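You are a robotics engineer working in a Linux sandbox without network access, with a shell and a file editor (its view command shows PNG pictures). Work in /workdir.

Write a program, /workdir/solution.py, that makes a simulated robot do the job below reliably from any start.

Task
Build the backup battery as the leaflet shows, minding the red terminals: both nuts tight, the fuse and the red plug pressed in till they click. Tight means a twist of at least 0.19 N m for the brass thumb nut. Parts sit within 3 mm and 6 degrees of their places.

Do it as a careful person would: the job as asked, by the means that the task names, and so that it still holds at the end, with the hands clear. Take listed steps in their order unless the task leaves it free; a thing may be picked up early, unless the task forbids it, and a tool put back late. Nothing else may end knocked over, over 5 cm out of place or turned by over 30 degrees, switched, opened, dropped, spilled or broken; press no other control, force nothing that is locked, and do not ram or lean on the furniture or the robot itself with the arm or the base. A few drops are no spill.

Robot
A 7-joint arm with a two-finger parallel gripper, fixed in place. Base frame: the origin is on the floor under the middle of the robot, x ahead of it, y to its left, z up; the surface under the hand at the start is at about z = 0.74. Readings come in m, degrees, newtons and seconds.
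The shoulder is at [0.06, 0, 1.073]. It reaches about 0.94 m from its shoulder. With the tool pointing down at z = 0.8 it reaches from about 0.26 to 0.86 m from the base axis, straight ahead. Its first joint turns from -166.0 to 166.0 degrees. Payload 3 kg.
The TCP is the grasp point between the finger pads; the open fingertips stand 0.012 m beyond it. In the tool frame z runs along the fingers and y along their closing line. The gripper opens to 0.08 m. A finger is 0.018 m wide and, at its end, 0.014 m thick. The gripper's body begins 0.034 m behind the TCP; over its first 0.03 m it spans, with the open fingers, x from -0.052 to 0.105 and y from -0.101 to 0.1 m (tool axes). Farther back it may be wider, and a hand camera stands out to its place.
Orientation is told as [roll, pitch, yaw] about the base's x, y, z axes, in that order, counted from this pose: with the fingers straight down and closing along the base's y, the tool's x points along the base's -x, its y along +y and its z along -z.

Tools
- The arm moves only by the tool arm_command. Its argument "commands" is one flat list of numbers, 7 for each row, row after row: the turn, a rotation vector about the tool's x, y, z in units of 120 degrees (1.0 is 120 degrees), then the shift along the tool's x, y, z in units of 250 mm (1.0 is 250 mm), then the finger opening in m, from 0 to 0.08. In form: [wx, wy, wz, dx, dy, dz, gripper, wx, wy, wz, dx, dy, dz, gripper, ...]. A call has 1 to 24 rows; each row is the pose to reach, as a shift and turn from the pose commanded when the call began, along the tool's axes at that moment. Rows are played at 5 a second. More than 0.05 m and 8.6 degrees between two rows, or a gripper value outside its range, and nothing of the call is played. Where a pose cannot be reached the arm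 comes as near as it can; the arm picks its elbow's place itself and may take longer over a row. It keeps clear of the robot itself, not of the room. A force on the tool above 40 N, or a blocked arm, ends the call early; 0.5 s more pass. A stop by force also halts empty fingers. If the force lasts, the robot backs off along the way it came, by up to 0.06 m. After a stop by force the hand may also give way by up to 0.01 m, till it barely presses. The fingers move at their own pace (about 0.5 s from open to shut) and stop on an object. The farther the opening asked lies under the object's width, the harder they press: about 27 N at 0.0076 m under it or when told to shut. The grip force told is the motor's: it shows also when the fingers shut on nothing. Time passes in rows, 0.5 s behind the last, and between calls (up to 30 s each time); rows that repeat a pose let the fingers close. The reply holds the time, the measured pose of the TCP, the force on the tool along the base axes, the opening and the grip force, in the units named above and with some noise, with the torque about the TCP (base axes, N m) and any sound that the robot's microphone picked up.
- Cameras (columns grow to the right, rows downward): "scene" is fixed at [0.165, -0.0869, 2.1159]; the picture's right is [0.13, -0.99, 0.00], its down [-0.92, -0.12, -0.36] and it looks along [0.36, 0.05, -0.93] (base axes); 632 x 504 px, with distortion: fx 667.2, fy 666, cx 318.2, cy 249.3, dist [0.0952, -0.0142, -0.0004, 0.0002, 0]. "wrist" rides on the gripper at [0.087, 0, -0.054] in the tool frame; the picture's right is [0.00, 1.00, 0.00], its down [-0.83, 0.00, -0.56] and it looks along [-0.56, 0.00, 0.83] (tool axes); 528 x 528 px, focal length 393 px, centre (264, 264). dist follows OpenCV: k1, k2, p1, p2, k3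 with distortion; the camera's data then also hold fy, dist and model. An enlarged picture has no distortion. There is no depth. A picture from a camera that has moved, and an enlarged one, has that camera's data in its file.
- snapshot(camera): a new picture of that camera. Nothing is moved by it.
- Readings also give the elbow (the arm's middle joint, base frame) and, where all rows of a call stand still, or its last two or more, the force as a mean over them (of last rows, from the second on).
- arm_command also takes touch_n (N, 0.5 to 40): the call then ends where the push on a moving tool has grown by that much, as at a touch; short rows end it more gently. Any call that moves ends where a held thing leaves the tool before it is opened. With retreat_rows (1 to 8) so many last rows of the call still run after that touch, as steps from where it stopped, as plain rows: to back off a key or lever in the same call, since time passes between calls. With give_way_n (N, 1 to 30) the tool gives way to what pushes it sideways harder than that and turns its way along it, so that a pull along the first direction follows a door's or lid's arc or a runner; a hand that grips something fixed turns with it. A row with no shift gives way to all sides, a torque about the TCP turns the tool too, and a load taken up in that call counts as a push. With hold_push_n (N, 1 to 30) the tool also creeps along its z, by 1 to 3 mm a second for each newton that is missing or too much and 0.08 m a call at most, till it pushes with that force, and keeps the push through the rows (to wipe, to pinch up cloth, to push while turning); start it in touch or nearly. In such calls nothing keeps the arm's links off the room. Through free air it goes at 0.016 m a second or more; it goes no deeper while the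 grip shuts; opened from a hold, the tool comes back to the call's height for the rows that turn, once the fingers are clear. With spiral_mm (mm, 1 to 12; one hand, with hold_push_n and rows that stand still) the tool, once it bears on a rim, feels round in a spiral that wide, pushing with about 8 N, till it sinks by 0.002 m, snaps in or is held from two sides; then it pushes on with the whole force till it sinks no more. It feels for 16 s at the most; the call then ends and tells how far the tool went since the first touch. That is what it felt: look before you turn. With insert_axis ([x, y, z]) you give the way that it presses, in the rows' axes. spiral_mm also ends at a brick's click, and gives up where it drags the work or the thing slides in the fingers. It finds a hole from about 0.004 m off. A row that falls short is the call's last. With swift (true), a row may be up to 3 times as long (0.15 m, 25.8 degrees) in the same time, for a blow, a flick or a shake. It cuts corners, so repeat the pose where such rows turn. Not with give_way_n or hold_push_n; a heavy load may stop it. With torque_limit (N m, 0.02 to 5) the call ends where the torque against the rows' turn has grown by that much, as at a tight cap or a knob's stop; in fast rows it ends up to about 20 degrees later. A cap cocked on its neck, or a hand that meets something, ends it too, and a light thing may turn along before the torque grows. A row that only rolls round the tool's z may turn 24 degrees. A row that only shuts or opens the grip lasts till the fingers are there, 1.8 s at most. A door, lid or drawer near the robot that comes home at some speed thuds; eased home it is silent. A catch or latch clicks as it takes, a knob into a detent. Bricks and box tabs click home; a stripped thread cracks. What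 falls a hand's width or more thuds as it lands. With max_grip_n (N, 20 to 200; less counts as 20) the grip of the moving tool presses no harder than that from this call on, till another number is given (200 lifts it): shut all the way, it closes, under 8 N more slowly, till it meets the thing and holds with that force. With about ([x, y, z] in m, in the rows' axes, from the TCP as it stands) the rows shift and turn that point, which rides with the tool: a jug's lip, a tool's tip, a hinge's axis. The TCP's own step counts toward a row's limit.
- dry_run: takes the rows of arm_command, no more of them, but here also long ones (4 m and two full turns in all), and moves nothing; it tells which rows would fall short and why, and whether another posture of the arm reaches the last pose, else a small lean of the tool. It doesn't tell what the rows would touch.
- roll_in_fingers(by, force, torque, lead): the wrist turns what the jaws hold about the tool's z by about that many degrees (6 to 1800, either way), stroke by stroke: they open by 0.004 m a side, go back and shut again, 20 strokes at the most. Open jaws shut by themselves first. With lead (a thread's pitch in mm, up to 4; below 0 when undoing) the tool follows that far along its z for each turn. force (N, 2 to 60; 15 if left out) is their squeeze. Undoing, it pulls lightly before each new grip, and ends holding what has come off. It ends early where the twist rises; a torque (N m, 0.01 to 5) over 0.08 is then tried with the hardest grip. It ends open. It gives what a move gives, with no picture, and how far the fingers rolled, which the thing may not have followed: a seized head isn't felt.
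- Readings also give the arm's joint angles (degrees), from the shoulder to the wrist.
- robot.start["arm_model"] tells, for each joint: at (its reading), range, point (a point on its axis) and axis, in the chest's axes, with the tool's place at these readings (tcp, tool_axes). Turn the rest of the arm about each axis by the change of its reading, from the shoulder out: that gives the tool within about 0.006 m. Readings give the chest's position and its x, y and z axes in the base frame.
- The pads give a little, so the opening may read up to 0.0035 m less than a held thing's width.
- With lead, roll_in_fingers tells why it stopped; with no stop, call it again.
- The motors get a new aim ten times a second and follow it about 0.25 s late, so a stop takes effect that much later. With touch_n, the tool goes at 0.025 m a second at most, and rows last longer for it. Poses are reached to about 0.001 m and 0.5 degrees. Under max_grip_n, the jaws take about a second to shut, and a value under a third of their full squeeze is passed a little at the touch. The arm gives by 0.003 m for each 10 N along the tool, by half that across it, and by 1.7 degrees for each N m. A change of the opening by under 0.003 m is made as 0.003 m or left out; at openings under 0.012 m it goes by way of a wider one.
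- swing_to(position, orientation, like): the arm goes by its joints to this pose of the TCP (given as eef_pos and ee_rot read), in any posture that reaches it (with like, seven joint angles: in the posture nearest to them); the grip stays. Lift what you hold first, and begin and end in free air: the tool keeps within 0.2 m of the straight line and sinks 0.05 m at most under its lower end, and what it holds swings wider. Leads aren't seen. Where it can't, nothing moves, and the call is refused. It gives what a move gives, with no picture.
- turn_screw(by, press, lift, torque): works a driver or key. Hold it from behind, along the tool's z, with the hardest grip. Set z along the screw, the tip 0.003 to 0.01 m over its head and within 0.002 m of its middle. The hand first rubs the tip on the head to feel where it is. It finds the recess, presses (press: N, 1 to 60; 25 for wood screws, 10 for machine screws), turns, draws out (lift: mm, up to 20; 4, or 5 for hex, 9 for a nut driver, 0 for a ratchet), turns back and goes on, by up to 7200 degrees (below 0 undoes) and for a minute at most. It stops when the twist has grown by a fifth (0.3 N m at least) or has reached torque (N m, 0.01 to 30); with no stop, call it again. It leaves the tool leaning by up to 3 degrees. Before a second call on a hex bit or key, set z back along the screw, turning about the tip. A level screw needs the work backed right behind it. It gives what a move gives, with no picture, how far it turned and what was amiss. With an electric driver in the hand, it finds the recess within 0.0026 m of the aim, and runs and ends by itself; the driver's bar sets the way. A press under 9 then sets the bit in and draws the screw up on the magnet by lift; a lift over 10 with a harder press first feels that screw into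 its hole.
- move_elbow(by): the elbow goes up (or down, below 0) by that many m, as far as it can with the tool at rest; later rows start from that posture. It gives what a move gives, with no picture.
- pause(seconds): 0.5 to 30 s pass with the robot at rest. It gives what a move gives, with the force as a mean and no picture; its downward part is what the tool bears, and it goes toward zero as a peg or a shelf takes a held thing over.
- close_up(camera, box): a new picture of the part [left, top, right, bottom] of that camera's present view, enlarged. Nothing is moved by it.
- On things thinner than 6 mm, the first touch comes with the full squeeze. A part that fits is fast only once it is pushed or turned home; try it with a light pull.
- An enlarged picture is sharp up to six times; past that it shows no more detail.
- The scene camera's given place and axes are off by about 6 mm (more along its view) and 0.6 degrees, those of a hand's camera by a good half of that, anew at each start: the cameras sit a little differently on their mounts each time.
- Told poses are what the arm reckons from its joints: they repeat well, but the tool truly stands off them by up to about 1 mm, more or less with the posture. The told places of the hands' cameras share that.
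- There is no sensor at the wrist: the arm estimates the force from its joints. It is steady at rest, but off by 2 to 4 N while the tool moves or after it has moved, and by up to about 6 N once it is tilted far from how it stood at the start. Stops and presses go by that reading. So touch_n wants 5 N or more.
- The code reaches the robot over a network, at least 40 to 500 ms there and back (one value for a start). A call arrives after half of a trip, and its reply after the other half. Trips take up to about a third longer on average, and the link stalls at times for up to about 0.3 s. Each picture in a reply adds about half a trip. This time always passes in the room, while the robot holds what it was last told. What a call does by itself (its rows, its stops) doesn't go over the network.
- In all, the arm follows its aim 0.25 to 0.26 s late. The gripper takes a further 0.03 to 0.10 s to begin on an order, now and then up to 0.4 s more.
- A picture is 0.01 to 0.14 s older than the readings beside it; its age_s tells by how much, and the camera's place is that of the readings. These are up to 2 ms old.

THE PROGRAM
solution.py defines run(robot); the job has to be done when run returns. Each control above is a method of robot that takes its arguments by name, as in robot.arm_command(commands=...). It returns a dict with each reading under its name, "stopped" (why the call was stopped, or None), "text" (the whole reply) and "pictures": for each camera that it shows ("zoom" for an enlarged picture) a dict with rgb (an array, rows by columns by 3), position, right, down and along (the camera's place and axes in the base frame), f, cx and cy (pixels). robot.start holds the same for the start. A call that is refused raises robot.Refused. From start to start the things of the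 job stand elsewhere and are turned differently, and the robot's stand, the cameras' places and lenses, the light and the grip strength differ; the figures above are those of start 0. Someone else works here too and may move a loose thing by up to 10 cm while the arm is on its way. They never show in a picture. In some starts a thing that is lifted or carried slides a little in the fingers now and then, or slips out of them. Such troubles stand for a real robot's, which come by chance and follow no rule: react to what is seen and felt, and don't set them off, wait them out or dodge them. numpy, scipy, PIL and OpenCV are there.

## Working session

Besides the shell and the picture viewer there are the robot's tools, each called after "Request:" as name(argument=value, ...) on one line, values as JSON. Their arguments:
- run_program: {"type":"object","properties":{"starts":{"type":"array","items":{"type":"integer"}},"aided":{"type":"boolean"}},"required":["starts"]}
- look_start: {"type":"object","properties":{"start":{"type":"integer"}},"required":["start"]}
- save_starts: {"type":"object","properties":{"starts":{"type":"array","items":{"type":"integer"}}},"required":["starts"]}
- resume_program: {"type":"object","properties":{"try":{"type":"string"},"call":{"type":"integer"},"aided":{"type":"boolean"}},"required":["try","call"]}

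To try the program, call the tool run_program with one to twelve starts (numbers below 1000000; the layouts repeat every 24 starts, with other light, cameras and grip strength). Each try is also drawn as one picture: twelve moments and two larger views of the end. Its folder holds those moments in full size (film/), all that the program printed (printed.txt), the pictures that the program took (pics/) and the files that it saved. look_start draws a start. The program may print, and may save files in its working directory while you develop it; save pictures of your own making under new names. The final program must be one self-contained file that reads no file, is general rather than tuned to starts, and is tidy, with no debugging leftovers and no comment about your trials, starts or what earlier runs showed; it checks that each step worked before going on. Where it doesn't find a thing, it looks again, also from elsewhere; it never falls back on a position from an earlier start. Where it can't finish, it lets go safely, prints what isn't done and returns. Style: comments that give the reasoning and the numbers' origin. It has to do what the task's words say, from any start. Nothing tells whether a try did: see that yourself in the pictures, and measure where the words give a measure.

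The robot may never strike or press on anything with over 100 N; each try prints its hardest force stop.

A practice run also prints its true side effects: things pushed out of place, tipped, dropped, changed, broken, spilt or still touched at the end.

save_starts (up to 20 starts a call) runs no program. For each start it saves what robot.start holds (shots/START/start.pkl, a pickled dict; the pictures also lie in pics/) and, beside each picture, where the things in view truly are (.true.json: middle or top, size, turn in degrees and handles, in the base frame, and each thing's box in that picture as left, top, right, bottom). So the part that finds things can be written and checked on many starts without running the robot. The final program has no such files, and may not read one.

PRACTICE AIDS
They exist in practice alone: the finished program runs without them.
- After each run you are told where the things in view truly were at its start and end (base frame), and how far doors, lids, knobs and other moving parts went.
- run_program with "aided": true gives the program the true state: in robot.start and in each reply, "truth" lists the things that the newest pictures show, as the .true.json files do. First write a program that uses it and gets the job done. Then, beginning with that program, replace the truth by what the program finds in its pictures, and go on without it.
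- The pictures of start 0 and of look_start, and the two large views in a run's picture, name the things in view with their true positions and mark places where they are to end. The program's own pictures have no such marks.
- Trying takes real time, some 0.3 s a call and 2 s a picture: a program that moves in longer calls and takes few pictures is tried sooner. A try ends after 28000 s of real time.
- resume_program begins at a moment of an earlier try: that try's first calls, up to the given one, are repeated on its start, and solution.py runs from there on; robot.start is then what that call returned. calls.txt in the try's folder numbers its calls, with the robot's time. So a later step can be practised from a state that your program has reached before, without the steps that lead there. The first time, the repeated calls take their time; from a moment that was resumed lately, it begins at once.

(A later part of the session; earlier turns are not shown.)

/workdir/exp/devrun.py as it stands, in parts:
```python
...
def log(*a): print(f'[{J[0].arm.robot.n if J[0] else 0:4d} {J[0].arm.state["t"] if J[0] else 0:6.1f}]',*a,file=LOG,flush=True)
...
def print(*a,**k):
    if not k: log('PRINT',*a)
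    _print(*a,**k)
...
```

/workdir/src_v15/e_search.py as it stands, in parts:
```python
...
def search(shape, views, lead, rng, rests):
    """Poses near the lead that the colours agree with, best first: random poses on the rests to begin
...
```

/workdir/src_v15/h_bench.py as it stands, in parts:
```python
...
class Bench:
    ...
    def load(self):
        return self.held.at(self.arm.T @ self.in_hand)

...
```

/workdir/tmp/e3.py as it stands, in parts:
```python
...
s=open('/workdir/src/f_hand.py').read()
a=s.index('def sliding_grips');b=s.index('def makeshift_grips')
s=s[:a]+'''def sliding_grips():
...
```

```bash
cd /workdir; awk '/plan the fuse/{c=1} c' runs/052_start69/log.txt | cut -c1-175 | sed -E 's/ +/ /g' | head -120
```

```text
[ 859 1539.0] plan the fuse at [0.57 0.36 0.74] w 29.0 tcp [12.24 0. 21.42] lean 12>12 table [0.46 0.4 0.74] tilt 90>90 cost 1.4 6.5s
[ 865 1555.0] inspect [0.54 0.52] [ 0. -0.25 -0.34]mm [-0.26 0. -0. ]deg lift 0.0 tilt 90
[ 875 1571.9] load 0.62 [-0.98 -0.68 -0.58]mm [-0.26 -0.16 -0.01]deg g 0.0277 40.2
[ 880 1582.5] load 0.80 [-0.17 -0.73 -0.61]mm [ 0.17 -0.07 -0.07]deg g 0.0277 39.7
[ 886 1594.4] plan the fuse at [0.44 0.4 0.74] w 29.0 tcp [12.16 0. 22.87] lean 18>72 seat cost 1.3 6.6s
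[ 892 1607.3] inspect [0.94 0.85] [0.46 0.61 0.46]mm [-0.04 0.03 -0.12]deg lift -0.0 tilt 90
[ 902 1623.7] load 0.60 [ 0.28 -0.91 -0.28]mm [ 0.32 0.29 -0.4 ]deg g 0.0281 40.5
[ 907 1634.1] load 0.74 [-0.3 0.11 0.77]mm [-1.3 -0.02 0.44]deg g 0.0281 40.1
[ 907 1634.1] recover holder [0.84 0.28 0.75] shows (np.float64(-0.8204776410413921), np.float64(1.1486450949828249))
[ 916 1650.4] found [0.82 0.24 0.75] [0.93 0.67] lift -0.0 tilt 0
[ 916 1650.4] PRINT the fuse: a holder lies 0.049 m from where it was
[ 916 1650.4] replan False seat
[ 917 1659.0] REFUSED swing_to it found no way there; nothing moved {'position': [0.5674484468470111, 0.5315481698457123, 1.0252595269758542], 'orientation': [3.14925520207
[ 922 1668.6] load 0.74 [ 0.31 -0.3 0.1 ]mm [-0.58 -0.04 0.11]deg g 0.0281 39.9
[ 922 1668.6] battery 0.50 [-0.38 -0.26 -0.28]mm [0. 0.22 0.2 ]deg
[ 925 1672.9] load 0.70 [ 0.05 -0.41 0.67]mm [-0.33 0.22 0.19]deg g 0.0281 39.9
[ 925 1672.9] battery 0.51 [-0.27 -0.03 -0.17]mm [-0.02 0.05 0.11]deg
[ 937 1686.4] load 0.69 [ 0.19 -0.29 0.25]mm [-0.7 -0.33 0.26]deg g 0.0281 40.1
[ 937 1686.4] battery 0.55 [-0.03 -0.12 0.3 ]mm [-0.04 -0.04 -0.03]deg
[ 949 1700.5] load 0.68 [-0.04 -0.43 0.43]mm [-0.28 0.1 0.17]deg g 0.0281 40.3
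[ 949 1700.5] battery 0.60 [-0.21 -0.15 -0.28]mm [-0. 0.07 -0.04]deg
[ 952 1704.7] ! arm_command stopped in row 1: the force on the tool changed by as much as was asked; the commanded pose now lies on the ro F [1.5, 3.5, 3.9] g 0.0281 None [
[ 955 1707.3] load 0.70 [-0.07 0.02 -0.23]mm [-0.39 0.1 0.16]deg g 0.0281 40.3
[ 955 1707.3] battery 0.62 [-0.06 -0.31 -0.06]mm [-0.02 0.04 -0.01]deg
[ 967 1721.4] load 0.71 [ 0.03 0.03 -0.2 ]mm [-0.21 0.14 0.15]deg g 0.0281 40.3
[ 967 1721.4] battery 0.64 [ 0.09 0.03 -0.08]mm [ 0. -0.02 0.01]deg
[ 979 1735.3] load 0.69 [ 0.03 -0.2 0.45]mm [-0.25 -0.03 -0.07]deg g 0.0281 40.2
[ 979 1735.3] battery 0.63 [-0.15 -0.02 -0.28]mm [-0.04 -0.02 -0.07]deg
[ 987 1744.2] load 0.71 [ 0.1 -0.16 0.16]mm [-0.18 -0.06 0.14]deg g 0.0281 39.3
[ 987 1744.2] battery 0.65 [ 0.16 0.12 -0.12]mm [ 0.03 -0.05 0.05]deg
[ 999 1758.1] load 0.69 [ 0.42 -0.01 -0.12]mm [-0.56 -0.35 0.12]deg g 0.0281 40.1
[ 999 1758.1] battery 0.64 [ 0.08 -0.17 0.06]mm [-0.03 0.02 -0.01]deg
[1010 1773.2] PRINT the fuse: it won't go in
[1010 1773.2] replan True seat
[1013 1778.7] load 0.73 [-0.65 0.26 -1.44]mm [ 0.96 -0.13 -0.17]deg g 0.0281 39.0
[1013 1778.7] battery 0.60 [ 0. 0.02 -0.2 ]mm [0.02 0.05 0.05]deg
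[1016 1783.6] load 0.69 [0.35 0.02 1.11]mm [-0.04 -0.13 0.02]deg g 0.0281 40.0
[1016 1783.6] battery 0.62 [ 0.16 0.08 -0.02]mm [-0.01 -0.08 -0.08]deg
[1024 1793.0] load 0.68 [ 1.26 -0.33 0.28]mm [-0.15 -0. -0.03]deg g 0.0281 40.3
[1024 1793.0] battery 0.67 [-0.12 -0.02 -0.18]mm [ 0. -0.04 -0. ]deg
[1036 1806.8] load 0.70 [-1.31 0.04 -0.29]mm [-0.12 0.1 0.12]deg g 0.0281 39.7
[1036 1806.8] battery 0.68 [0.16 0.23 0.01]mm [0.01 0.02 0.11]deg
[1043 1816.0] ! arm_command stopped in row 1: the force on the tool changed by as much as was asked; the commanded pose now lies on the ro F [1.0, 4.0, 4.9] g 0.0281 None [
[1046 1818.9] load 0.70 [ 0.01 -0.17 0.16]mm [-0.02 0.01 -0.07]deg g 0.0281 39.9
[1046 1818.9] battery 0.65 [-0.12 0. 0.26]mm [-0.01 0.01 -0.02]deg
[1055 1830.3] ! arm_command stopped in row 1: the force on the tool changed by as much as was asked; the commanded pose now lies on the ro F [2.1, 3.5, 3.6] g 0.0281 None [
[1058 1833.1] load 0.67 [0.11 0.29 0.07]mm [-0.29 0.02 0.12]deg g 0.0281 40.0
[1058 1833.1] battery 0.65 [-0.15 -0.18 -0.18]mm [-0. 0.01 -0.08]deg
[1066 1842.3] load 0.69 [ 0.13 -0.26 0.56]mm [-0. -0.13 0.05]deg g 0.0281 40.6
[1066 1842.3] battery 0.66 [0.24 0.12 0.14]mm [ 0.01 -0.03 0.03]deg
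[1078 1856.0] load 0.66 [ 0.12 0.28 -0.49]mm [-0.12 -0.29 0.1 ]deg g 0.0281 40.4
[1078 1856.0] battery 0.66 [-0.14 -0.28 -0.3 ]mm [0.01 0. 0. ]deg
[1090 1870.0] load 0.71 [ 0.34 -0.03 -0.01]mm [ 0.31 0.06 -0.09]deg g 0.0281 39.9
[1090 1870.0] battery 0.67 [-0.07 0.13 0.18]mm [-0.01 0. -0.01]deg
[1095 1877.9] PRINT the fuse: it won't go in
[1095 1877.9] replan True seat
[1098 1883.1] load 0.72 [-0.61 0.23 -0.36]mm [ 0.73 -0.19 -0.23]deg g 0.0281 39.6
[1098 1883.1] battery 0.61 [ 0.02 0.24 -0.09]mm [0.01 0.08 0.01]deg
[1101 1887.2] load 0.71 [0.38 0.12 0.18]mm [-0.04 0.01 -0.05]deg g 0.0281 39.2
[1101 1887.2] battery 0.64 [ 0.11 -0.15 -0.13]mm [-0.01 -0.12 -0.01]deg
[1113 1901.0] load 0.69 [-0.08 0.08 0.29]mm [-0.07 -0.12 0.07]deg g 0.0281 40.1
[1113 1901.0] battery 0.66 [ 0.19 -0.12 0.05]mm [ 0.03 -0.02 -0. ]deg
[1118 1907.4] ! arm_command stopped in row 1: the force on the tool changed by as much as was asked; the commanded pose now lies on the ro F [0.7, 2.6, 3.8] g 0.0281 None [
[1121 1910.2] load 0.70 [-0.29 -0.14 -0.05]mm [ 0.04 0.12 -0.12]deg g 0.0281 40.6
[1121 1910.2] battery 0.65 [-0.08 0.14 0.05]mm [-0.02 0.05 0.01]deg
[1124 1914.6] ! arm_command stopped in row 1: the force on the tool changed by as much as was asked; the commanded pose now lies on the ro F [0.9, 3.5, 3.2] g 0.0281 None [
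[1127 1917.3] load 0.68 [0.22 0.19 0.16]mm [-0.08 -0.1 0.09]deg g 0.0281 39.9
[1127 1917.3] battery 0.67 [ 0.15 -0.06 0.08]mm [-0. -0.04 -0.03]deg
[1135 1926.4] load 0.69 [-0.04 -0.05 -0.23]mm [-0.25 0.12 0.15]deg g 0.0281 39.7
[1135 1926.4] battery 0.67 [ 0.13 -0.21 -0.25]mm [ 0.01 -0.01 0.02]deg
[1147 1940.1] load 0.71 [ 0.11 -0.25 0.04]mm [ 0.14 0.03 -0.07]deg g 0.0281 39.3
[1147 1940.1] battery 0.67 [-0.29 0.1 0.09]mm [0. 0.03 0.04]deg
[1156 1951.7] ! arm_command stopped in row 1: the force on the tool changed by as much as was asked; the commanded pose now lies on the ro F [1.1, 4.7, 4.8] g 0.0281 None [
[1159 1954.4] load 0.71 [-0.35 0.19 0.13]mm [-0.16 0.01 -0. ]deg g 0.0281 40.3
[1159 1954.4] battery 0.67 [-0.04 -0.03 0.04]mm [-0.01 0.03 0.02]deg
[1171 1968.3] load 0.69 [ 0.42 -0.24 -0.3 ]mm [ 0.17 -0.25 0.02]deg g 0.0281 40.2
[1171 1968.3] battery 0.68 [-0.04 0.26 -0.2 ]mm [-0.01 -0.02 -0.09]deg
[1176 1976.3] PRINT the fuse: it won't go in
[1176 1976.3] replan True seat
[1179 1981.6] load 0.73 [-0.71 0.51 -0.09]mm [ 0.65 -0.21 -0.21]deg g 0.0281 39.7
[1179 1981.6] battery 0.60 [-0.07 -0.29 0.35]mm [0.02 0.07 0.03]deg
[1182 1985.7] load 0.71 [ 0.69 0.06 -0.3 ]mm [-0.19 0.3 0.01]deg g 0.0281 40.3
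[1182 1985.7] battery 0.64 [ 0.16 0.06 -0.39]mm [-0.01 -0.07 0.01]deg
[1192 1997.3] load 0.67 [ 0.13 -0.39 0.61]mm [-0.16 -0.19 0.16]deg g 0.0281 39.8
[1192 1997.3] battery 0.67 [0.15 0.14 0.24]mm [ 0. -0.04 -0.01]deg
[1204 2011.0] load 0.70 [ 0.46 -0.35 0.46]mm [-0.1 0.09 0.03]deg g 0.0281 40.1
[1204 2011.0] battery 0.66 [-0.04 -0. 0.01]mm [0.01 0.01 0.01]deg
[1207 2015.1] ! arm_command stopped in row 1: the force on the tool changed by as much as was asked; the commanded pose now lies on the ro F [0.6, 2.0, 4.3] g 0.0281 None [
[1210 2017.8] load 0.71 [-0.79 0.04 -0.25]mm [-0.27 0. 0.03]deg g 0.0281 39.8
[1210 2017.8] battery 0.65 [-0.05 0.06 -0.03]mm [-0.02 0.05 -0. ]deg
[1219 2029.1] ! arm_command stopped in row 1: the force on the tool changed by as much as was asked; the commanded pose now lies on the ro F [1.6, 2.5, 4.8] g 0.0281 None [
[1222 2031.8] load 0.71 [ 0.14 -0.01 0.21]mm [-0.04 -0. -0.04]deg g 0.0281 40.0
[1222 2031.8] battery 0.67 [-0.12 -0.17 -0.06]mm [ 0. -0.01 -0.04]deg
[1228 2038.5] load 0.69 [ 0.13 -0.1 -0.26]mm [-0.11 -0.19 0.09]deg g 0.0281 40.2
[1228 2038.5] battery 0.66 [ 0.21 0.12 -0.08]mm [ 0.01 -0.04 0.06]deg
[1233 2045.3] ! arm_command stopped in row 1: the force on the tool changed by as much as was asked; the commanded pose now lies on the ro F [0.8, 2.2, 3.4] g 0.0281 None [
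[1236 2048.1] load 0.70 [-0.01 0.19 -0.16]mm [0.03 0.08 0.02]deg g 0.0281 40.6
[1236 2048.1] battery 0.65 [-0.09 -0.03 0.09]mm [0. 0.03 0.03]deg
[1242 2054.9] load 0.68 [ 0.24 -0.02 0.45]mm [ 0.06 -0.15 0.05]deg g 0.0281 39.8
[1242 2054.9] battery 0.67 [ 0.11 -0.07 0.16]mm [-0. -0.06 -0.06]deg
[1253 2070.1] PRINT the fuse: it won't go in
[1253 2070.1] replan True seat
[1256 2075.2] load 0.74 [-0.15 0.31 -0.73]mm [ 0.64 -0.27 -0.35]deg g 0.0281 40.2
[1256 2075.2] battery 0.61 [-0.22 0.09 -0.11]mm [0.01 0.13 0.03]deg
[1259 2079.3] load 0.71 [ 0.01 -0.08 0.58]mm [0.16 0.13 0.01]deg g 0.0281 40.2
[1259 2079.3] battery 0.65 [ 0.03 -0.04 0.02]mm [-0.01 -0.08 -0.04]deg
[1265 2085.9] load 0.68 [-0.01 0.13 0.07]mm [-0.5 0.07 0.23]deg g 0.0281 39.8
[1265 2085.9] battery 0.67 [ 0.07 -0.08 -0.07]mm [ 0.01 -0.03 0.01]deg
[1275 2097.2] load 0.67 [ 0.35 -0.33 0.49]mm [-0.25 -0.21 0.15]deg g 0.0281 40.0
[1275 2097.2] battery 0.67 [0.04 0. 0.07]mm [-0.01 0.01 -0.02]deg
[1282 2106.1] ! arm_command stopped in row 1: the force on the tool changed by as much as was asked; the commanded pose now lies on the ro F [1.2, 2.9, 3.5] g 0.0281 None [
[1285 2108.7] load 0.70 [-0.06 0.03 -0.85]mm [-0.02 0.08 -0.01]deg g 0.0281 40.4
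[1285 2108.7] battery 0.65 [-0.02 0.11 -0.19]mm [0.02 0.02 0. ]deg
[1292 2117.8] ! arm_command stopped in row 1: the force on the tool changed by as much as was asked; the commanded pose now lies on the ro F [1.1, 2.8, 2.9] g 0.0281 None [
[1295 2120.7] load 0.70 [-0.12 0.2 0.93]mm [-0.12 -0.05 -0.01]deg g 0.0281 40.2
[1295 2120.7] battery 0.67 [-0.22 -0.11 0.19]mm [ 0. 0.03 -0.01]deg
[1305 2132.1] load 0.67 [ 0.16 -0.11 -0.47]mm [-0.2 -0.14 0.09]deg g 0.0281 40.1
[1305 2132.1] battery 0.65 [ 0.42 -0.07 0.01]mm [-0.02 -0.07 0.02]deg
[1314 2143.1] ! arm_command stopped in row 1: the force on the tool changed by as much as was asked; the commanded pose now lies on the ro F [0.7, 3.0, 5.0] g 0.0281 None [
[1317 2145.8] load 0.71 [-0.23 -0.34 0.06]mm [ 0.23 -0.1 -0.03]deg g 0.0281 39.9
```

```bash
cd /workdir; awk '$0~/^\[1[3-8][0-9][0-9] /' runs/052_start69/log.txt | grep -v -E "  load|  battery|the force on the tool changed" | cut -c1-190 | sed -E 's/ +/ /g' | head -50; ls runs/052_start69/ | grep -E "v09[0-9][0-9]_(bat|load)" | tr '\n' ' '; cat exp/m.py; python3 exp/m.py 052_start69 v0925_bat v0937_bat v0955_bat v0987_bat; sed -n 925,957p runs/052_start69/calls.txt | tr '\n' ';'
```

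```text
[1334 2167.2] PRINT the fuse: it won't go in
[1334 2167.2] replan True seat
[1423 2273.3] PRINT the fuse: it won't go in
[1423 2273.3] replan True seat
[1498 2363.9] PRINT the fuse: it won't go in
[1498 2363.9] replan True seat
[1528 2406.6] VERIFY the fuse False 0.13 1.00
[1528 2406.6] recover fuse [0.58 0.52 0.91] shows (np.float64(0.999997810853656), np.float64(0.10514465520583696))
[1537 2423.5] found [0.57 0.53 0.9 ] [0.77 0.49] lift 157.0 tilt 76
[1537 2423.5] PRINT the fuse: it doesn't sit right
[1537 2423.5] SITS NOT [ 5.81 -1.43 13.23]mm [ -5.61 -75.58 -7.32]deg
[1537 2423.5] plan the fuse at [0.57 0.53 0.9 ] w 29.0 tcp [-6.54 0. 27.89] lean 28>48 seat cost 0.7 0.3s
[1542 2432.2] inspect [0.82 0.54] [ 0.36 -0.26 0.1 ]mm [-1.32 -3.24 0.41]deg lift 157.3 tilt 72
[1626 2538.5] PRINT the fuse: it won't go in
[1626 2538.5] replan True table [0.8 0.25 0.75]
[1627 2544.2] REFUSED swing_to it found no way there; nothing moved {'position': [0.7931241741232186, 0.25837886329584175, 1.0157978170955952], 'orientation': [-0.8509854885226902, 47.916
[1635 2558.8] holder 0.73 [-0.7 0.38 -0.47]mm [ 0. -0. -0.13]deg
[1638 2562.7] holder 0.74 [ 0.22 0.1 -0.13]mm [-0. 0.01 -0.01]deg
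[1643 2572.1] plan the fuse at [0.8 0.26 0.76] w 29.0 tcp [ 0. 0. 27.8] lean 0>0 seat cost 0.5 0.4s
[1649 2579.7] inspect [0.69 0.63] [0.02 1.52 0.74]mm [ 0.09 0.24 -0.28]deg lift 5.9 tilt 0
[1685 2628.4] ! arm_command None F [-0.5, -1.7, 14.9] g 0.0284 snap ['heard: snap']
[1691 2635.9] sits [0.99 0.71 2.78]mm [0.48 1.22 0.32]deg
[1691 2635.9] VERIFY the fuse True 0.70 0.98
[1693 2635.9] sits [0.96 0.79 2.89]mm [0.55 1.46 0.25]deg
[1693 2635.9] VERIFY the fuse True 0.70 0.98
[1693 2635.9] checkpoint 14 real 3288
[1693 2635.9] plan the plug at [0.63 0.18 0.75] w 30.0 tcp [12.24 0. 27.58] lean 30>78 seat cost 1.4 0.1s
[1698 2646.3] inspect [0.9 0.58] [-0.18 -0.13 -0.57]mm [ 0.19 -0. -0.06]deg lift 0.0 tilt 108
[1730 2696.0] sits [0.24 0.57 2.4 ]mm [ 0.69 -0.5 1.4 ]deg
[1730 2696.0] VERIFY the plug True 0.48 0.99
[1745 2718.2] ! arm_command None F [-7.0, -5.3, 16.6] g 0.0 snap ['heard: snap']
[1750 2723.7] sits [-0.18 0.31 1.45]mm [ 0.81 -1.02 2.15]deg
[1750 2723.7] VERIFY the plug True 0.60 0.99
[1750 2723.7] recover rack [0.48 0.65 0.75] shows (np.float64(0.9879370214933465), np.float64(2.1445339091016367))
[1759 2741.1] found [0.48 0.65 0.75] [0.93 0.7 ] lift -0.0 tilt 0
[1759 2741.1] AID rack (0.0004702654298057181, 179.85082488158565)
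[1759 2741.1] DISPLACE rack (0.07634260179097235, 36.49616587869662)
[1759 2741.1] DRAW rack (0.07634260179097235, 36.49616587869662)
[1776 2771.4] drawn (1.1102230246251565e-16, 6.860957125582303e-15)
[1776 2771.4] recover stand [0.86 0.41 0.76] shows (np.float64(0.9879370214933465), np.float64(2.1445339091016367))
[1786 2788.4] found [0.86 0.41 0.76] [0.94 0.67] lift -0.0 tilt 0
[1786 2788.4] AID stand (0.0004557479170777855, 179.83789385014774)
[1786 2788.4] recover rail [0.73 0.35 0.75] shows (np.float64(0.9879370214933465), np.float64(2.1445339091016367))
[1795 2805.9] found [0.73 0.35 0.75] [0.94 0.71] lift -0.0 tilt 0
[1795 2805.9] AID rail (0.0009621238506633829, 179.97363395802697)
[1795 2805.9] DISPLACE rail (0.05556781566811232, 16.510050062188444)
[1795 2805.9] DRAW rail (0.05556781566811232, 16.510050062188444)
[1812 2835.0] drawn (1.6653345369377348e-16, 3.728685032926391e-15)
[1812 2835.0] recover holder [0.82 0.24 0.75] shows (np.float64(0.9879370214933465), np.float64(2.1445339091016367))
[1822 2851.3] found [0.82 0.24 0.75] [0.93 0.66] lift -0.0 tilt 0
v0902_load.jpg v0922_bat.jpg v0925_bat.jpg v0937_bat.jpg v0949_bat.jpg v0955_bat.jpg v0967_bat.jpg v0979_bat.jpg v0987_bat.jpg v0999_bat.jpg import sys,cv2,numpy as np,glob
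run=sys.argv[1];ims=[]
for n in sys.argv[2:]:
    f=sorted(glob.glob(f'/workdir/runs/{run}/v*{n}*.jpg'))[0] if '/' not in n else f'/workdir/runs/{run}/{n}'
    im=cv2.imread(f);h=400;im=cv2.resize(im,(im.shape[1]*h//im.shape[0],h),interpolation=cv2.INTER_AREA)
    for k in range(0,im.shape[1]-100,h if im.shape[1]%h==0 else 10**6):
        t=cv2.resize(im[:,k:k+h] if im.shape[1]%h==0 else im,(h,h)).copy();cv2.putText(t,f.split('/')[-1][:-4],(4,16),0,.55,(0,0,255),2);ims.append(t)
while len(ims)%3 and len(ims)>3: ims.append(np.zeros_like(ims[0]))
cv2.imwrite('/workdir/tmp/m.png',np.vstack([np.hstack(ims[k:k+3]) for k in range(0,len(ims),3)]))
925 1674.0 s close_up;926 1676.0 s arm_command;927 1677.2 s arm_command;928 1678.3 s arm_command;929 1679.4 s arm_command;930 1680.5 s arm_command;931 1681.7 s arm_command;932 1683.0 s arm_command;933 1684.1 s arm_command;934 1685.3 s arm_command;935 1686.4 s arm_command;936 1686.9 s snapshot;937 1687.6 s close_up;938 1689.5 s arm_command;939 1690.7 s arm_command;940 1691.9 s arm_command;941 1693.1 s arm_command;942 1694.5 s arm_command;943 1695.6 s arm_command;944 1696.8 s arm_command;945 1698.1 s arm_command;946 1699.2 s arm_command;947 1700.5 s arm_command;948 1700.9 s snapshot;949 1701.5 s close_up;950 1703.5 s arm_command;951 1704.7 s arm_command;952 1706.2 s arm_command;953 1707.3 s arm_command;954 1707.8 s snapshot;955 1708.6 s close_up;956 1710.6 s arm_command;957 1711.8 s arm_command;Traceback (most recent call last):
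  File "/workdir/exp/m.py", line 4, in <module>
    f=sorted(glob.glob(f'/workdir/runs/{run}/v*{n}*.jpg'))[0] if '/' not in n else f'/workdir/runs/{run}/{n}'
      ~~~~~~~~~~~~~~~~~~~~~~~~~~~~~~~~~~~~~~~~~~~~~~~~~~~~^^^
IndexError: list index out of range
```

View /workdir/tmp/m.png

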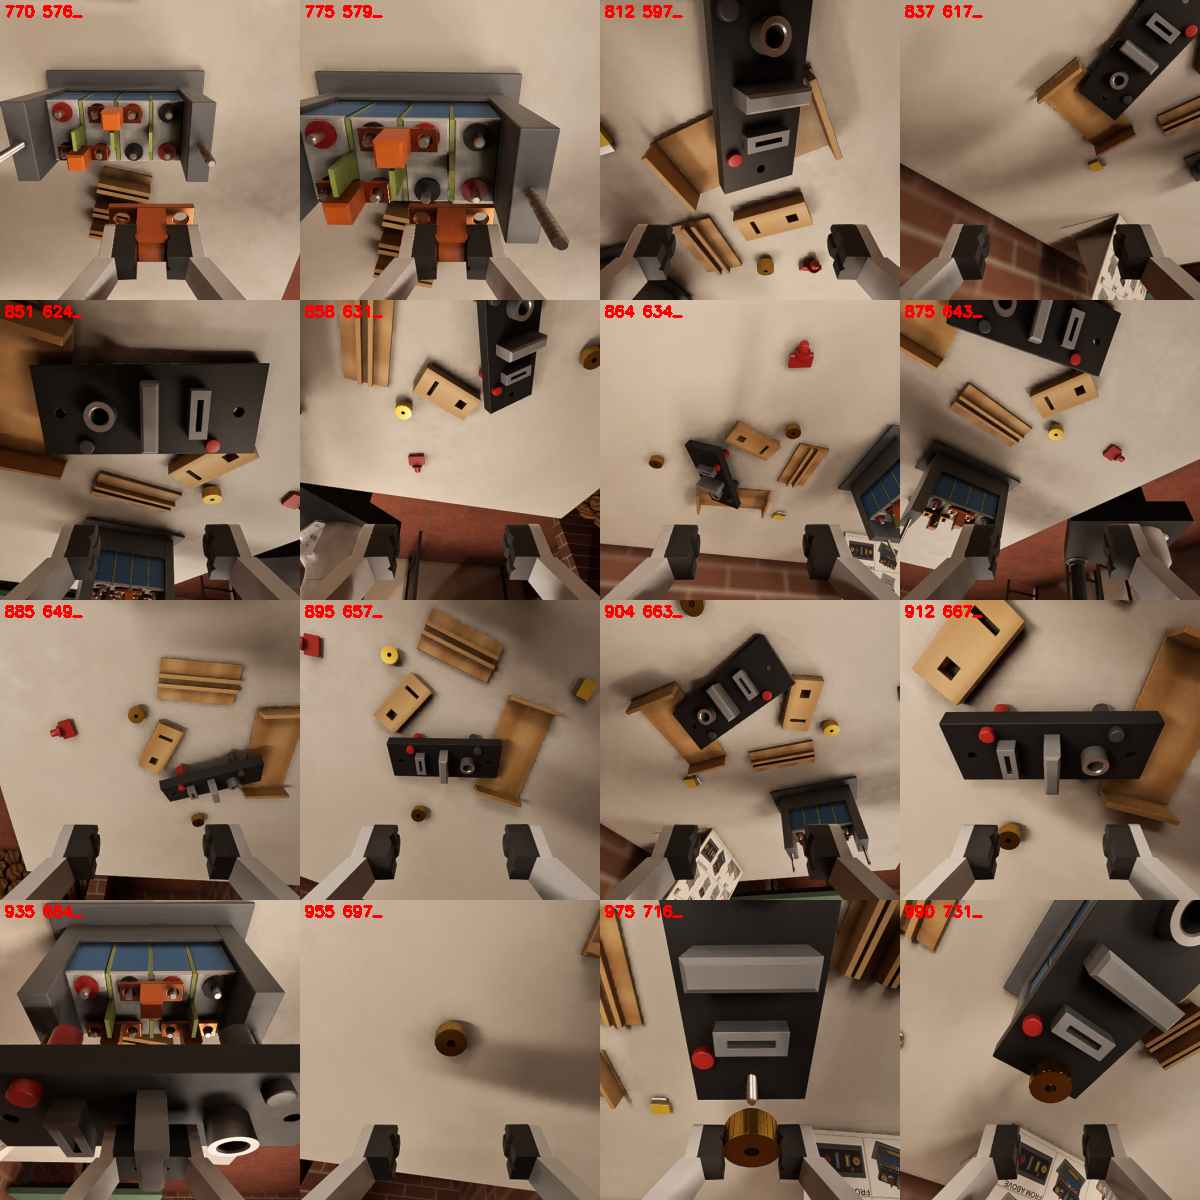

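```bash
cd /workdir; python3 exp/m.py 052_start69 0902_load 0922_bat 0955_bat 0987_bat 1528_ver
```

```text
(no output)
```

View /workdir/tmp/m.png

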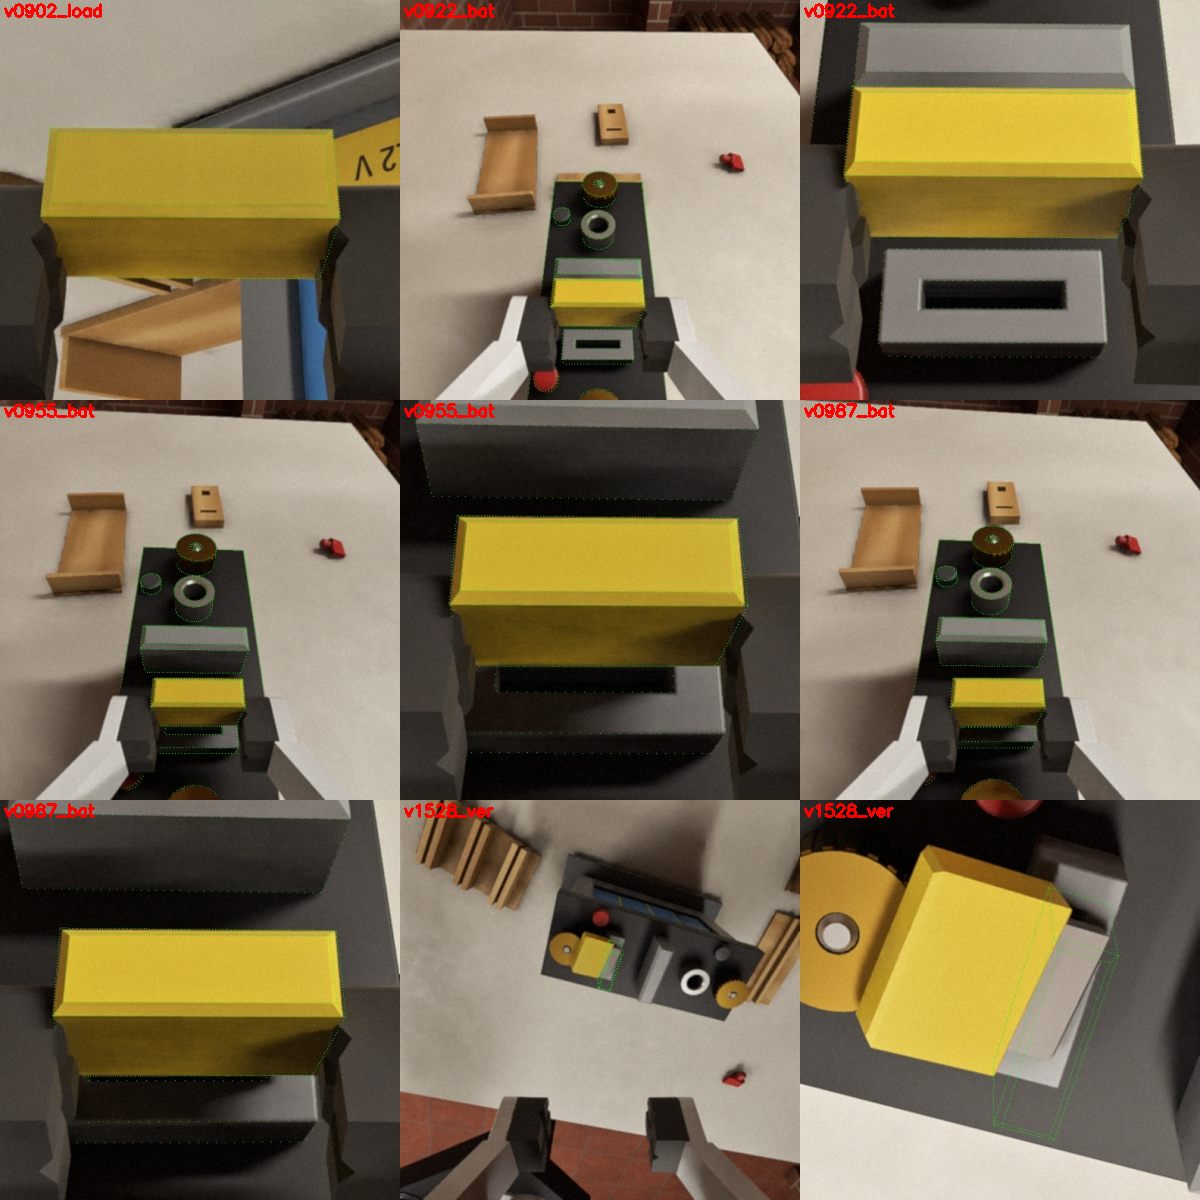

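```bash
cd /workdir; grep -n "REFUSED" runs/052_start69/log.txt | cut -c1-520; python3 - <<'EOF'
import glob,json,numpy as np,os
np.set_printoptions(precision=1,suppress=True)
calls=[l.split() for l in open('/workdir/runs/052_start69/calls.txt')]
shots=[(int(c[0]),float(c[1])) for c in calls if c and c[-1] in('snapshot','close_up')]
fs=[f for f in sorted(glob.glob('/workdir/runs/052_start69/pics/*.json'),key=lambda f:int(os.path.basename(f).split('_')[0])) if 'scene' not in f]
for (n,t),f in list(zip(shots[::-1],fs[::-1]))[::-1]:
    if 918<n<1030 and 'wrist' in f:
        d=json.load(open(f));print(n,np.array(d['position'])*1e3,np.array(d['along'])*100)
EOF
awk '/plan the lid/{exit} /plan the .* link/||/PRINT/||/ ! /' runs/052_start69/log.txt | cut -c1-170 | sed -E 's/ +/ /g' | tail -12; grep -E "plan the (lid|left nut|right nut)|SLIDE|SHOVE|holder" runs/052_start69/log.txt | head -20 | cut -c1-170 | sed -E 's/ +/ /g'
```

```text
259:[ 917 1659.0]    REFUSED swing_to it found no way there; nothing moved {'position': [0.5674484468470111, 0.5315481698457123, 1.0252595269758542], 'orientation': [3.1492552020702957, 71.70072341176105, 136.73512340957842], 'like': [62.92002929591034, 54.01548675660476, -1.5837874657488902, 57.58363660408335, -64.73711818848871, 99.13281020142401, -64.59271377004738]} [25.1 26.1 -0.8 95.  -6.4 48.  28.3] [0.71 0.28 1.01]
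455:[1627 2544.2]    REFUSED swing_to it found no way there; nothing moved {'position': [0.7931241741232186, 0.25837886329584175, 1.0157978170955952], 'orientation': [-0.8509854885226902, 47.91681195901554, 136.82997256463477], 'like': [28.408279957945584, 38.02035538048068, -1.8874255282589734, 79.86645838834427, -54.74010326573865, 56.269241555853284, -80.36086563391537]} [31.4 42.8  3.2 69.5 45.5 81.8 67.9] [0.58 0.51 1.02]
921 [ 552.4  549.6 1060.1] [ 41.3 -44.6 -79.4]
924 [ 553.4  549.2 1029.3] [ 40.8 -45.2 -79.3]
936 [ 553.6  550.  1022.2] [ 40.2 -45.6 -79.3]
948 [ 553.6  550.6 1022.5] [ 39.6 -46.6 -79.1]
954 [ 555.8  550.  1023. ] [ 38.8 -47.1 -79.2]
966 [ 554.1  550.7 1019.6] [ 38.5 -47.5 -79.2]
978 [ 556.3  552.9 1022.1] [ 37.9 -47.9 -79.2]
986 [ 555.8  551.5 1018.3] [ 37.4 -48.2 -79.3]
998 [ 557.9  552.9 1019.7] [ 37.4 -48.2 -79.3]
1012 [ 557.2  552.8 1057.9] [ 36.8 -49.5 -78.7]
1015 [ 554.9  551.9 1028.2] [ 38.8 -48.6 -78.3]
1023 [ 554.5  552.4 1018.3] [ 38.8 -48.7 -78.3]
[ 309 535.7] plan the rear link at [0.63 0.25 0.75] w 14.0 tcp [-0. -4.92 24.75] lean 6>6 seat cost 1.2 1.2s
[ 348 594.8] plan the left front link at [0.77 0.36 0.76] w 14.0 tcp [-0. -2.17 26.61] lean 13>12 seat cost 1.2 0.4s
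[ 389 657.0] plan the right front link at [0.85 0.31 0.76] w 18.000000000000004 tcp [ 4.92 -1.35 18.19] lean 30>22 table [0.43 0.42 0.76] tilt 43>0 cost 10.5 29.3s
[ 425 746.1] plan the right front link at [0.41 0.42 0.75] w 14.0 tcp [ 0. 1.83 26.61] lean 12>12 seat cost 1.0 0.5s
[ 45 77.1] holder [0.84 0.28 0.75] yaw -22 tilt 0 lift -0.0
[ 464 806.2] plan the lid at [0.82 0.49 0.78] w 12.0 tcp [ 0. 7.12 36.17] lean 53>26 table [0.41 0.42 0.76] tilt 28>28 cost 0.5 3.5s
[ 488 857.9] plan the lid at [0.42 0.42 0.76] w 12.0 tcp [ 0. 0.58 33.74] lean 16>12 seat cost 0.0 0.4s
[ 523 916.9] plan the left nut at [0.79 0.16 0.75] w 25.0 tcp [ 0. 2.36 15.3 ] lean 3>24 seat cost 0.2 0.9s
[ 528 927.8] plan the left nut at [0.79 0.16 0.75] w 25.0 tcp [ 0. 0. 18.8] lean 0>0 seat cost 0.6 1.1s
[ 680 1209.2] plan the right nut at [0.61 0.32 0.75] w 25.0 tcp [ 0. 0. 18.8] lean 0>0 seat cost 0.6 0.6s
[ 907 1634.1] recover holder [0.84 0.28 0.75] shows (np.float64(-0.8204776410413921), np.float64(1.1486450949828249))
[ 916 1650.4] PRINT the fuse: a holder lies 0.049 m from where it was
[1635 2558.8] holder 0.73 [-0.7 0.38 -0.47]mm [ 0. -0. -0.13]deg
[1638 2562.7] holder 0.74 [ 0.22 0.1 -0.13]mm [-0. 0.01 -0.01]deg
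[1812 2835.0] recover holder [0.82 0.24 0.75] shows (np.float64(0.9879370214933465), np.float64(2.1445339091016367))
[1822 2851.3] AID holder (0.048371148506999, 20.921496477158755)
[1822 2851.3] DISPLACE holder (0.05125621322529715, 21.910862397488668)
[1822 2851.3] DRAW holder (0.05125621322529715, 21.910862397488668)
[1902 2990.4] recover holder [0.86 0.21 0.75] shows (np.float64(0.9879370214933465), np.float64(2.1445339091016367))
[1912 3004.6] ASTRAY? holder vs belief 0.002 0 vs home 0.073 1
[1912 3004.6] DRAW holder (0.07345994048570167, 0.8800854974101119)
[1957 3081.8] recover holder [0.84 0.28 0.75] shows (np.float64(0.9879370214933465), np.float64(2.1445339091016367))
[1966 3097.6] ASTRAY? holder vs belief 0.000 0 vs home 0.000 0
[1966 3097.6] FINAL holder [0.84 0.28 0.75] (0.0003691934012469808, 0.04145504043309451)
```

View /workdir/runs/052_start69/film.png

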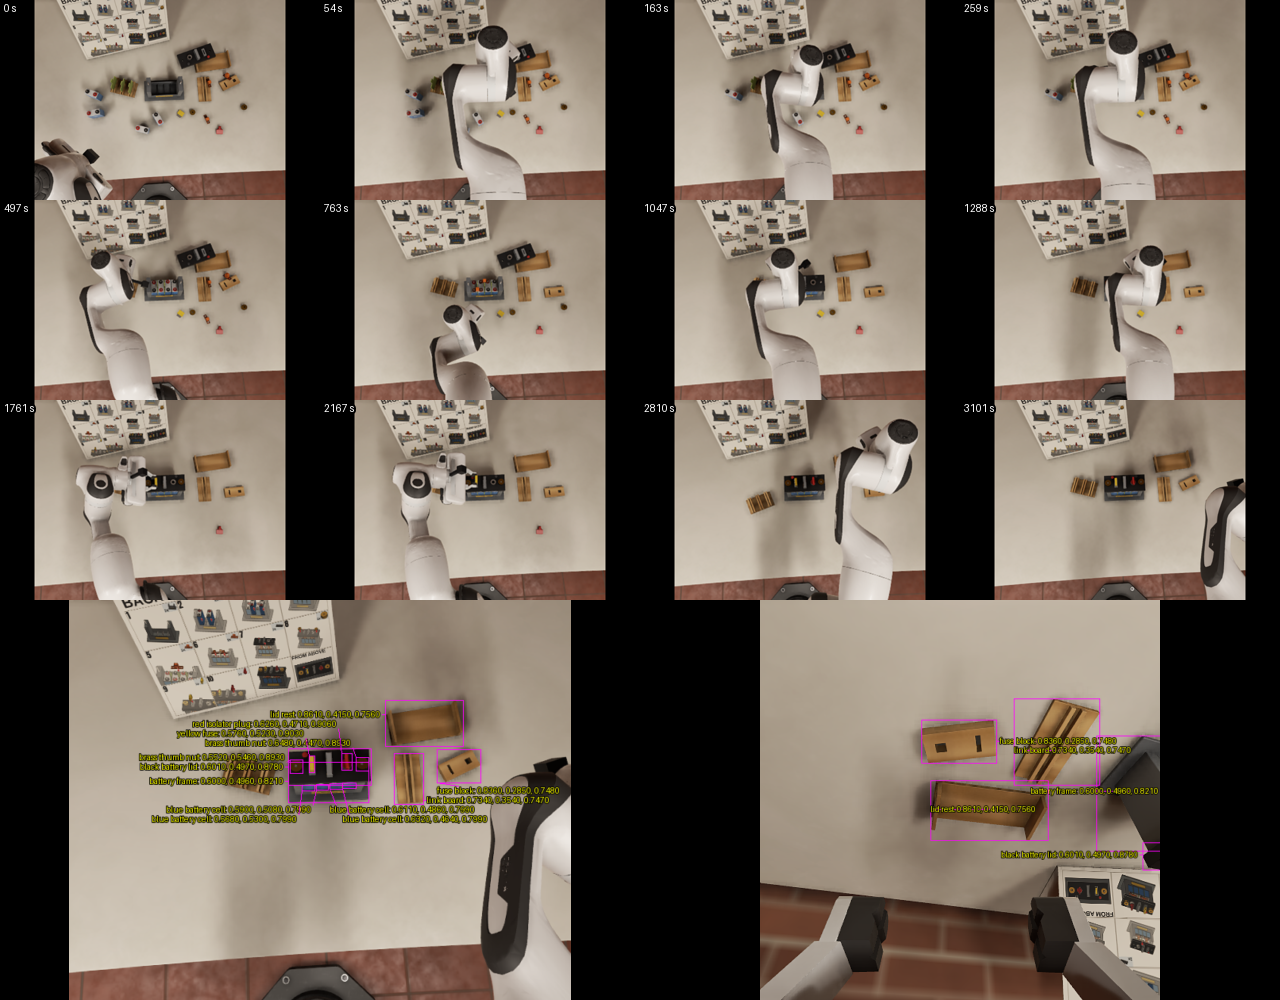

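```bash
cd /workdir
cat > exp/aidstat.py <<'EOF'
import glob,re,numpy as np,collections
D=collections.defaultdict(list);miss=[];n=0
for f in sorted(glob.glob('/workdir/runs/0*/log.txt')):
    run=f.split('/')[3]
    if run<'035': continue
    t=open(f).read()
    if 'mount' not in t: continue
    S=int(run.split('start')[1]);n+=1
    for a in('holder','rack','rail','stand'):
        m=re.search(r'\]\s+'+a+r' +\[(.*?)\] yaw +(-?\d+)',t)
        if m: D[S%24,a].append((np.array(m[1].split(),float),float(m[2]),run))
        else: miss.append((run,a))
print(n,'surveys; missing',miss)
for k,v in sorted(D.items()):
    P=np.array([x[0][:2] for x in v]);c=np.median(P,0);Y=np.array([x[1] for x in v])
    dy=np.abs((Y[:,None]-Y+90)%180-90);dy=dy[np.median(dy,1).argmin()]
    for x,d in zip(v,dy):
        if np.linalg.norm(x[0][:2]-c)>.012 or d>4: print(k,len(v),x,c,d)
print('single',sorted({k[0] for k,v in D.items() if len(v)==1}))
EOF
python3 exp/aidstat.py; grep -h "AID " runs/049*/log.txt runs/052*/log.txt | sed -E 's/.*AID //; s/([0-9]\.[0-9]{3})[0-9]+/\1/g' | awk -F'[(,) ]+' '{a=$3; if(a>90)a=180-a; if($2>0.004||a>3) print}'; grep -m1 " load " runs/052_start74/log.txt
```

```text
66 surveys; missing [('045_start104', 'holder'), ('045_start104', 'rack'), ('045_start104', 'rail'), ('045_start104', 'stand'), ('045_start12', 'holder'), ('045_start12', 'rack'), ('045_start12', 'rail'), ('045_start12', 'stand'), ('045_start24', 'holder'), ('045_start24', 'rack'), ('045_start24', 'rail'), ('045_start24', 'stand'), ('045_start28', 'holder'), ('045_start28', 'rack'), ('045_start28', 'rail'), ('045_start28', 'stand'), ('045_start48', 'holder'), ('045_start48', 'rack'), ('045_start48', 'rail'), ('045_start48', 'stand'), ('045_start56', 'holder'), ('045_start56', 'rack'), ('045_start56',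 'rail'), ('045_start56', 'stand')]
(4, 'holder') 3 (array([0.68, 0.31, 0.75]), -37.0, '042_start76') [0.69 0.3 ] 0.0
single [1, 9]
holder (0.048, 20.921)
rack (0.032, 7.656)
[  60  105.6]   load 0.73 [ 0.38 -0.63  0.64]mm [ 0.01 -0.35 -0.07]deg g 0.0558 42.8
```

```bash
cd /workdir; cat > tmp/s2.py <<'EOF'
import glob,re,numpy as np
V=lambda s:np.array(s.split(),float)
rows=[]
for f in sorted(glob.glob('/workdir/runs/0[3-9]*/log.txt')):
    t=open(f).read();L=t.split('\n');g=[float(x) for x in re.findall(r'deg g [\d.]+ ([\d.]+)',t)]
    for i,l in enumerate(L):
        if 'left the tool' in l and 'PRINT' not in l:
            blk='\n'.join(L[i:i+6]);a=re.search(r'recover (\w+) \[(.*?)\]',blk);b=re.search(r'found \[(.*?)\]',blk)
            phase='lift' if 'inspect' in L[i-1] else 'high'
            if a and g: rows.append((a[1],phase,round(np.median(g)),round(float(np.linalg.norm((V(b[1])-V(a[2]))[:2])),2) if b else 9,len(re.findall('thud',re.sub(r"\['heard.*",'',l)+re.sub(r"\['heard.*",'',L[i+1])))))
for n in('cell','divider','link','lid','nut','fuse','plug'):
    for ph in('lift','high'):
        r=sorted(x[2:] for x in rows if x[:2]==(n,ph))
        if r: print(n,ph,' '.join('%dN:%.2f/%d'%x for x in r))
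EOF
python3 tmp/s2.py; sed -n 1,40p runs/052_start74/log.txt | grep -c . ; grep -n "left the tool" -A1 runs/052_start74/log.txt | cut -c1-200
```

```text
cell lift 27N:0.09/0 30N:0.07/0 30N:0.09/0 31N:0.10/0 33N:0.00/0 33N:0.11/1 34N:0.08/0 45N:0.01/0
cell high 26N:0.16/1 27N:0.16/1 27N:0.20/2 28N:0.05/1 28N:0.10/1 28N:0.18/1 28N:9.00/3 29N:0.07/1 29N:0.21/1 30N:0.12/0 30N:0.14/1 31N:0.10/1 33N:0.21/1 34N:0.10/1 40N:0.09/1 40N:0.18/1 42N:0.13/1 45N:0.09/1 45N:0.11/1
divider lift 26N:0.01/0 38N:0.06/0 43N:0.00/0 45N:0.01/0
divider high 27N:0.00/1 28N:0.00/1 28N:9.00/3
link lift 26N:0.00/0 27N:0.00/0 31N:0.01/0 34N:0.00/1 42N:0.01/0
link high 28N:0.00/1 32N:0.07/1 37N:0.12/0 37N:0.12/1 42N:0.08/1 43N:0.03/1 45N:0.00/1
lid lift 27N:0.02/0 30N:0.02/0
lid high 27N:0.02/0 33N:0.04/1 33N:0.08/1
nut lift 23N:0.00/0 31N:0.00/0 31N:0.00/0 38N:0.00/0 40N:0.01/0 43N:9.00/2
nut high 32N:0.00/1 33N:0.04/1 33N:0.12/1 33N:0.21/1 45N:0.09/0
fuse lift 26N:0.00/0
fuse high 37N:0.02/1 45N:0.05/1
plug high 29N:0.06/1 32N:0.12/1 33N:0.13/1 38N:0.11/1
40
84:[ 246  350.9]    ! arm_command stopped in row 2: the held thing left the tool; the commanded pose is now the measured one F [1.1, -1.8, 1.1] g 0.0 None []
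85-[ 247  354.3]   recover divider [0.65 0.19 0.79] shows (np.float64(0.8900550672852501), np.float64(1.8132297827868855))
--
113:[ 348  487.3]    ! arm_command stopped in row 3: the held thing left the tool; the commanded pose is now the measured one F [0.0, -1.5, -0.7] g 0.0 thud ['heard: thud']
114-[ 349  490.8]   recover link [ 0.44 -0.06  0.75] shows (np.float64(0.0), np.float64(0.0))
--
215:[ 716 1021.5]    ! arm_command stopped in row 3: the held thing left the tool; the commanded pose is now the measured one F [0.8, -0.9, 0.9] g 0.0 None []
216-[ 717 1023.0]    ! arm_command None F [0.8, -0.9, 0.9] g 0.0602 thud, thud ['heard: thud, thud']
```

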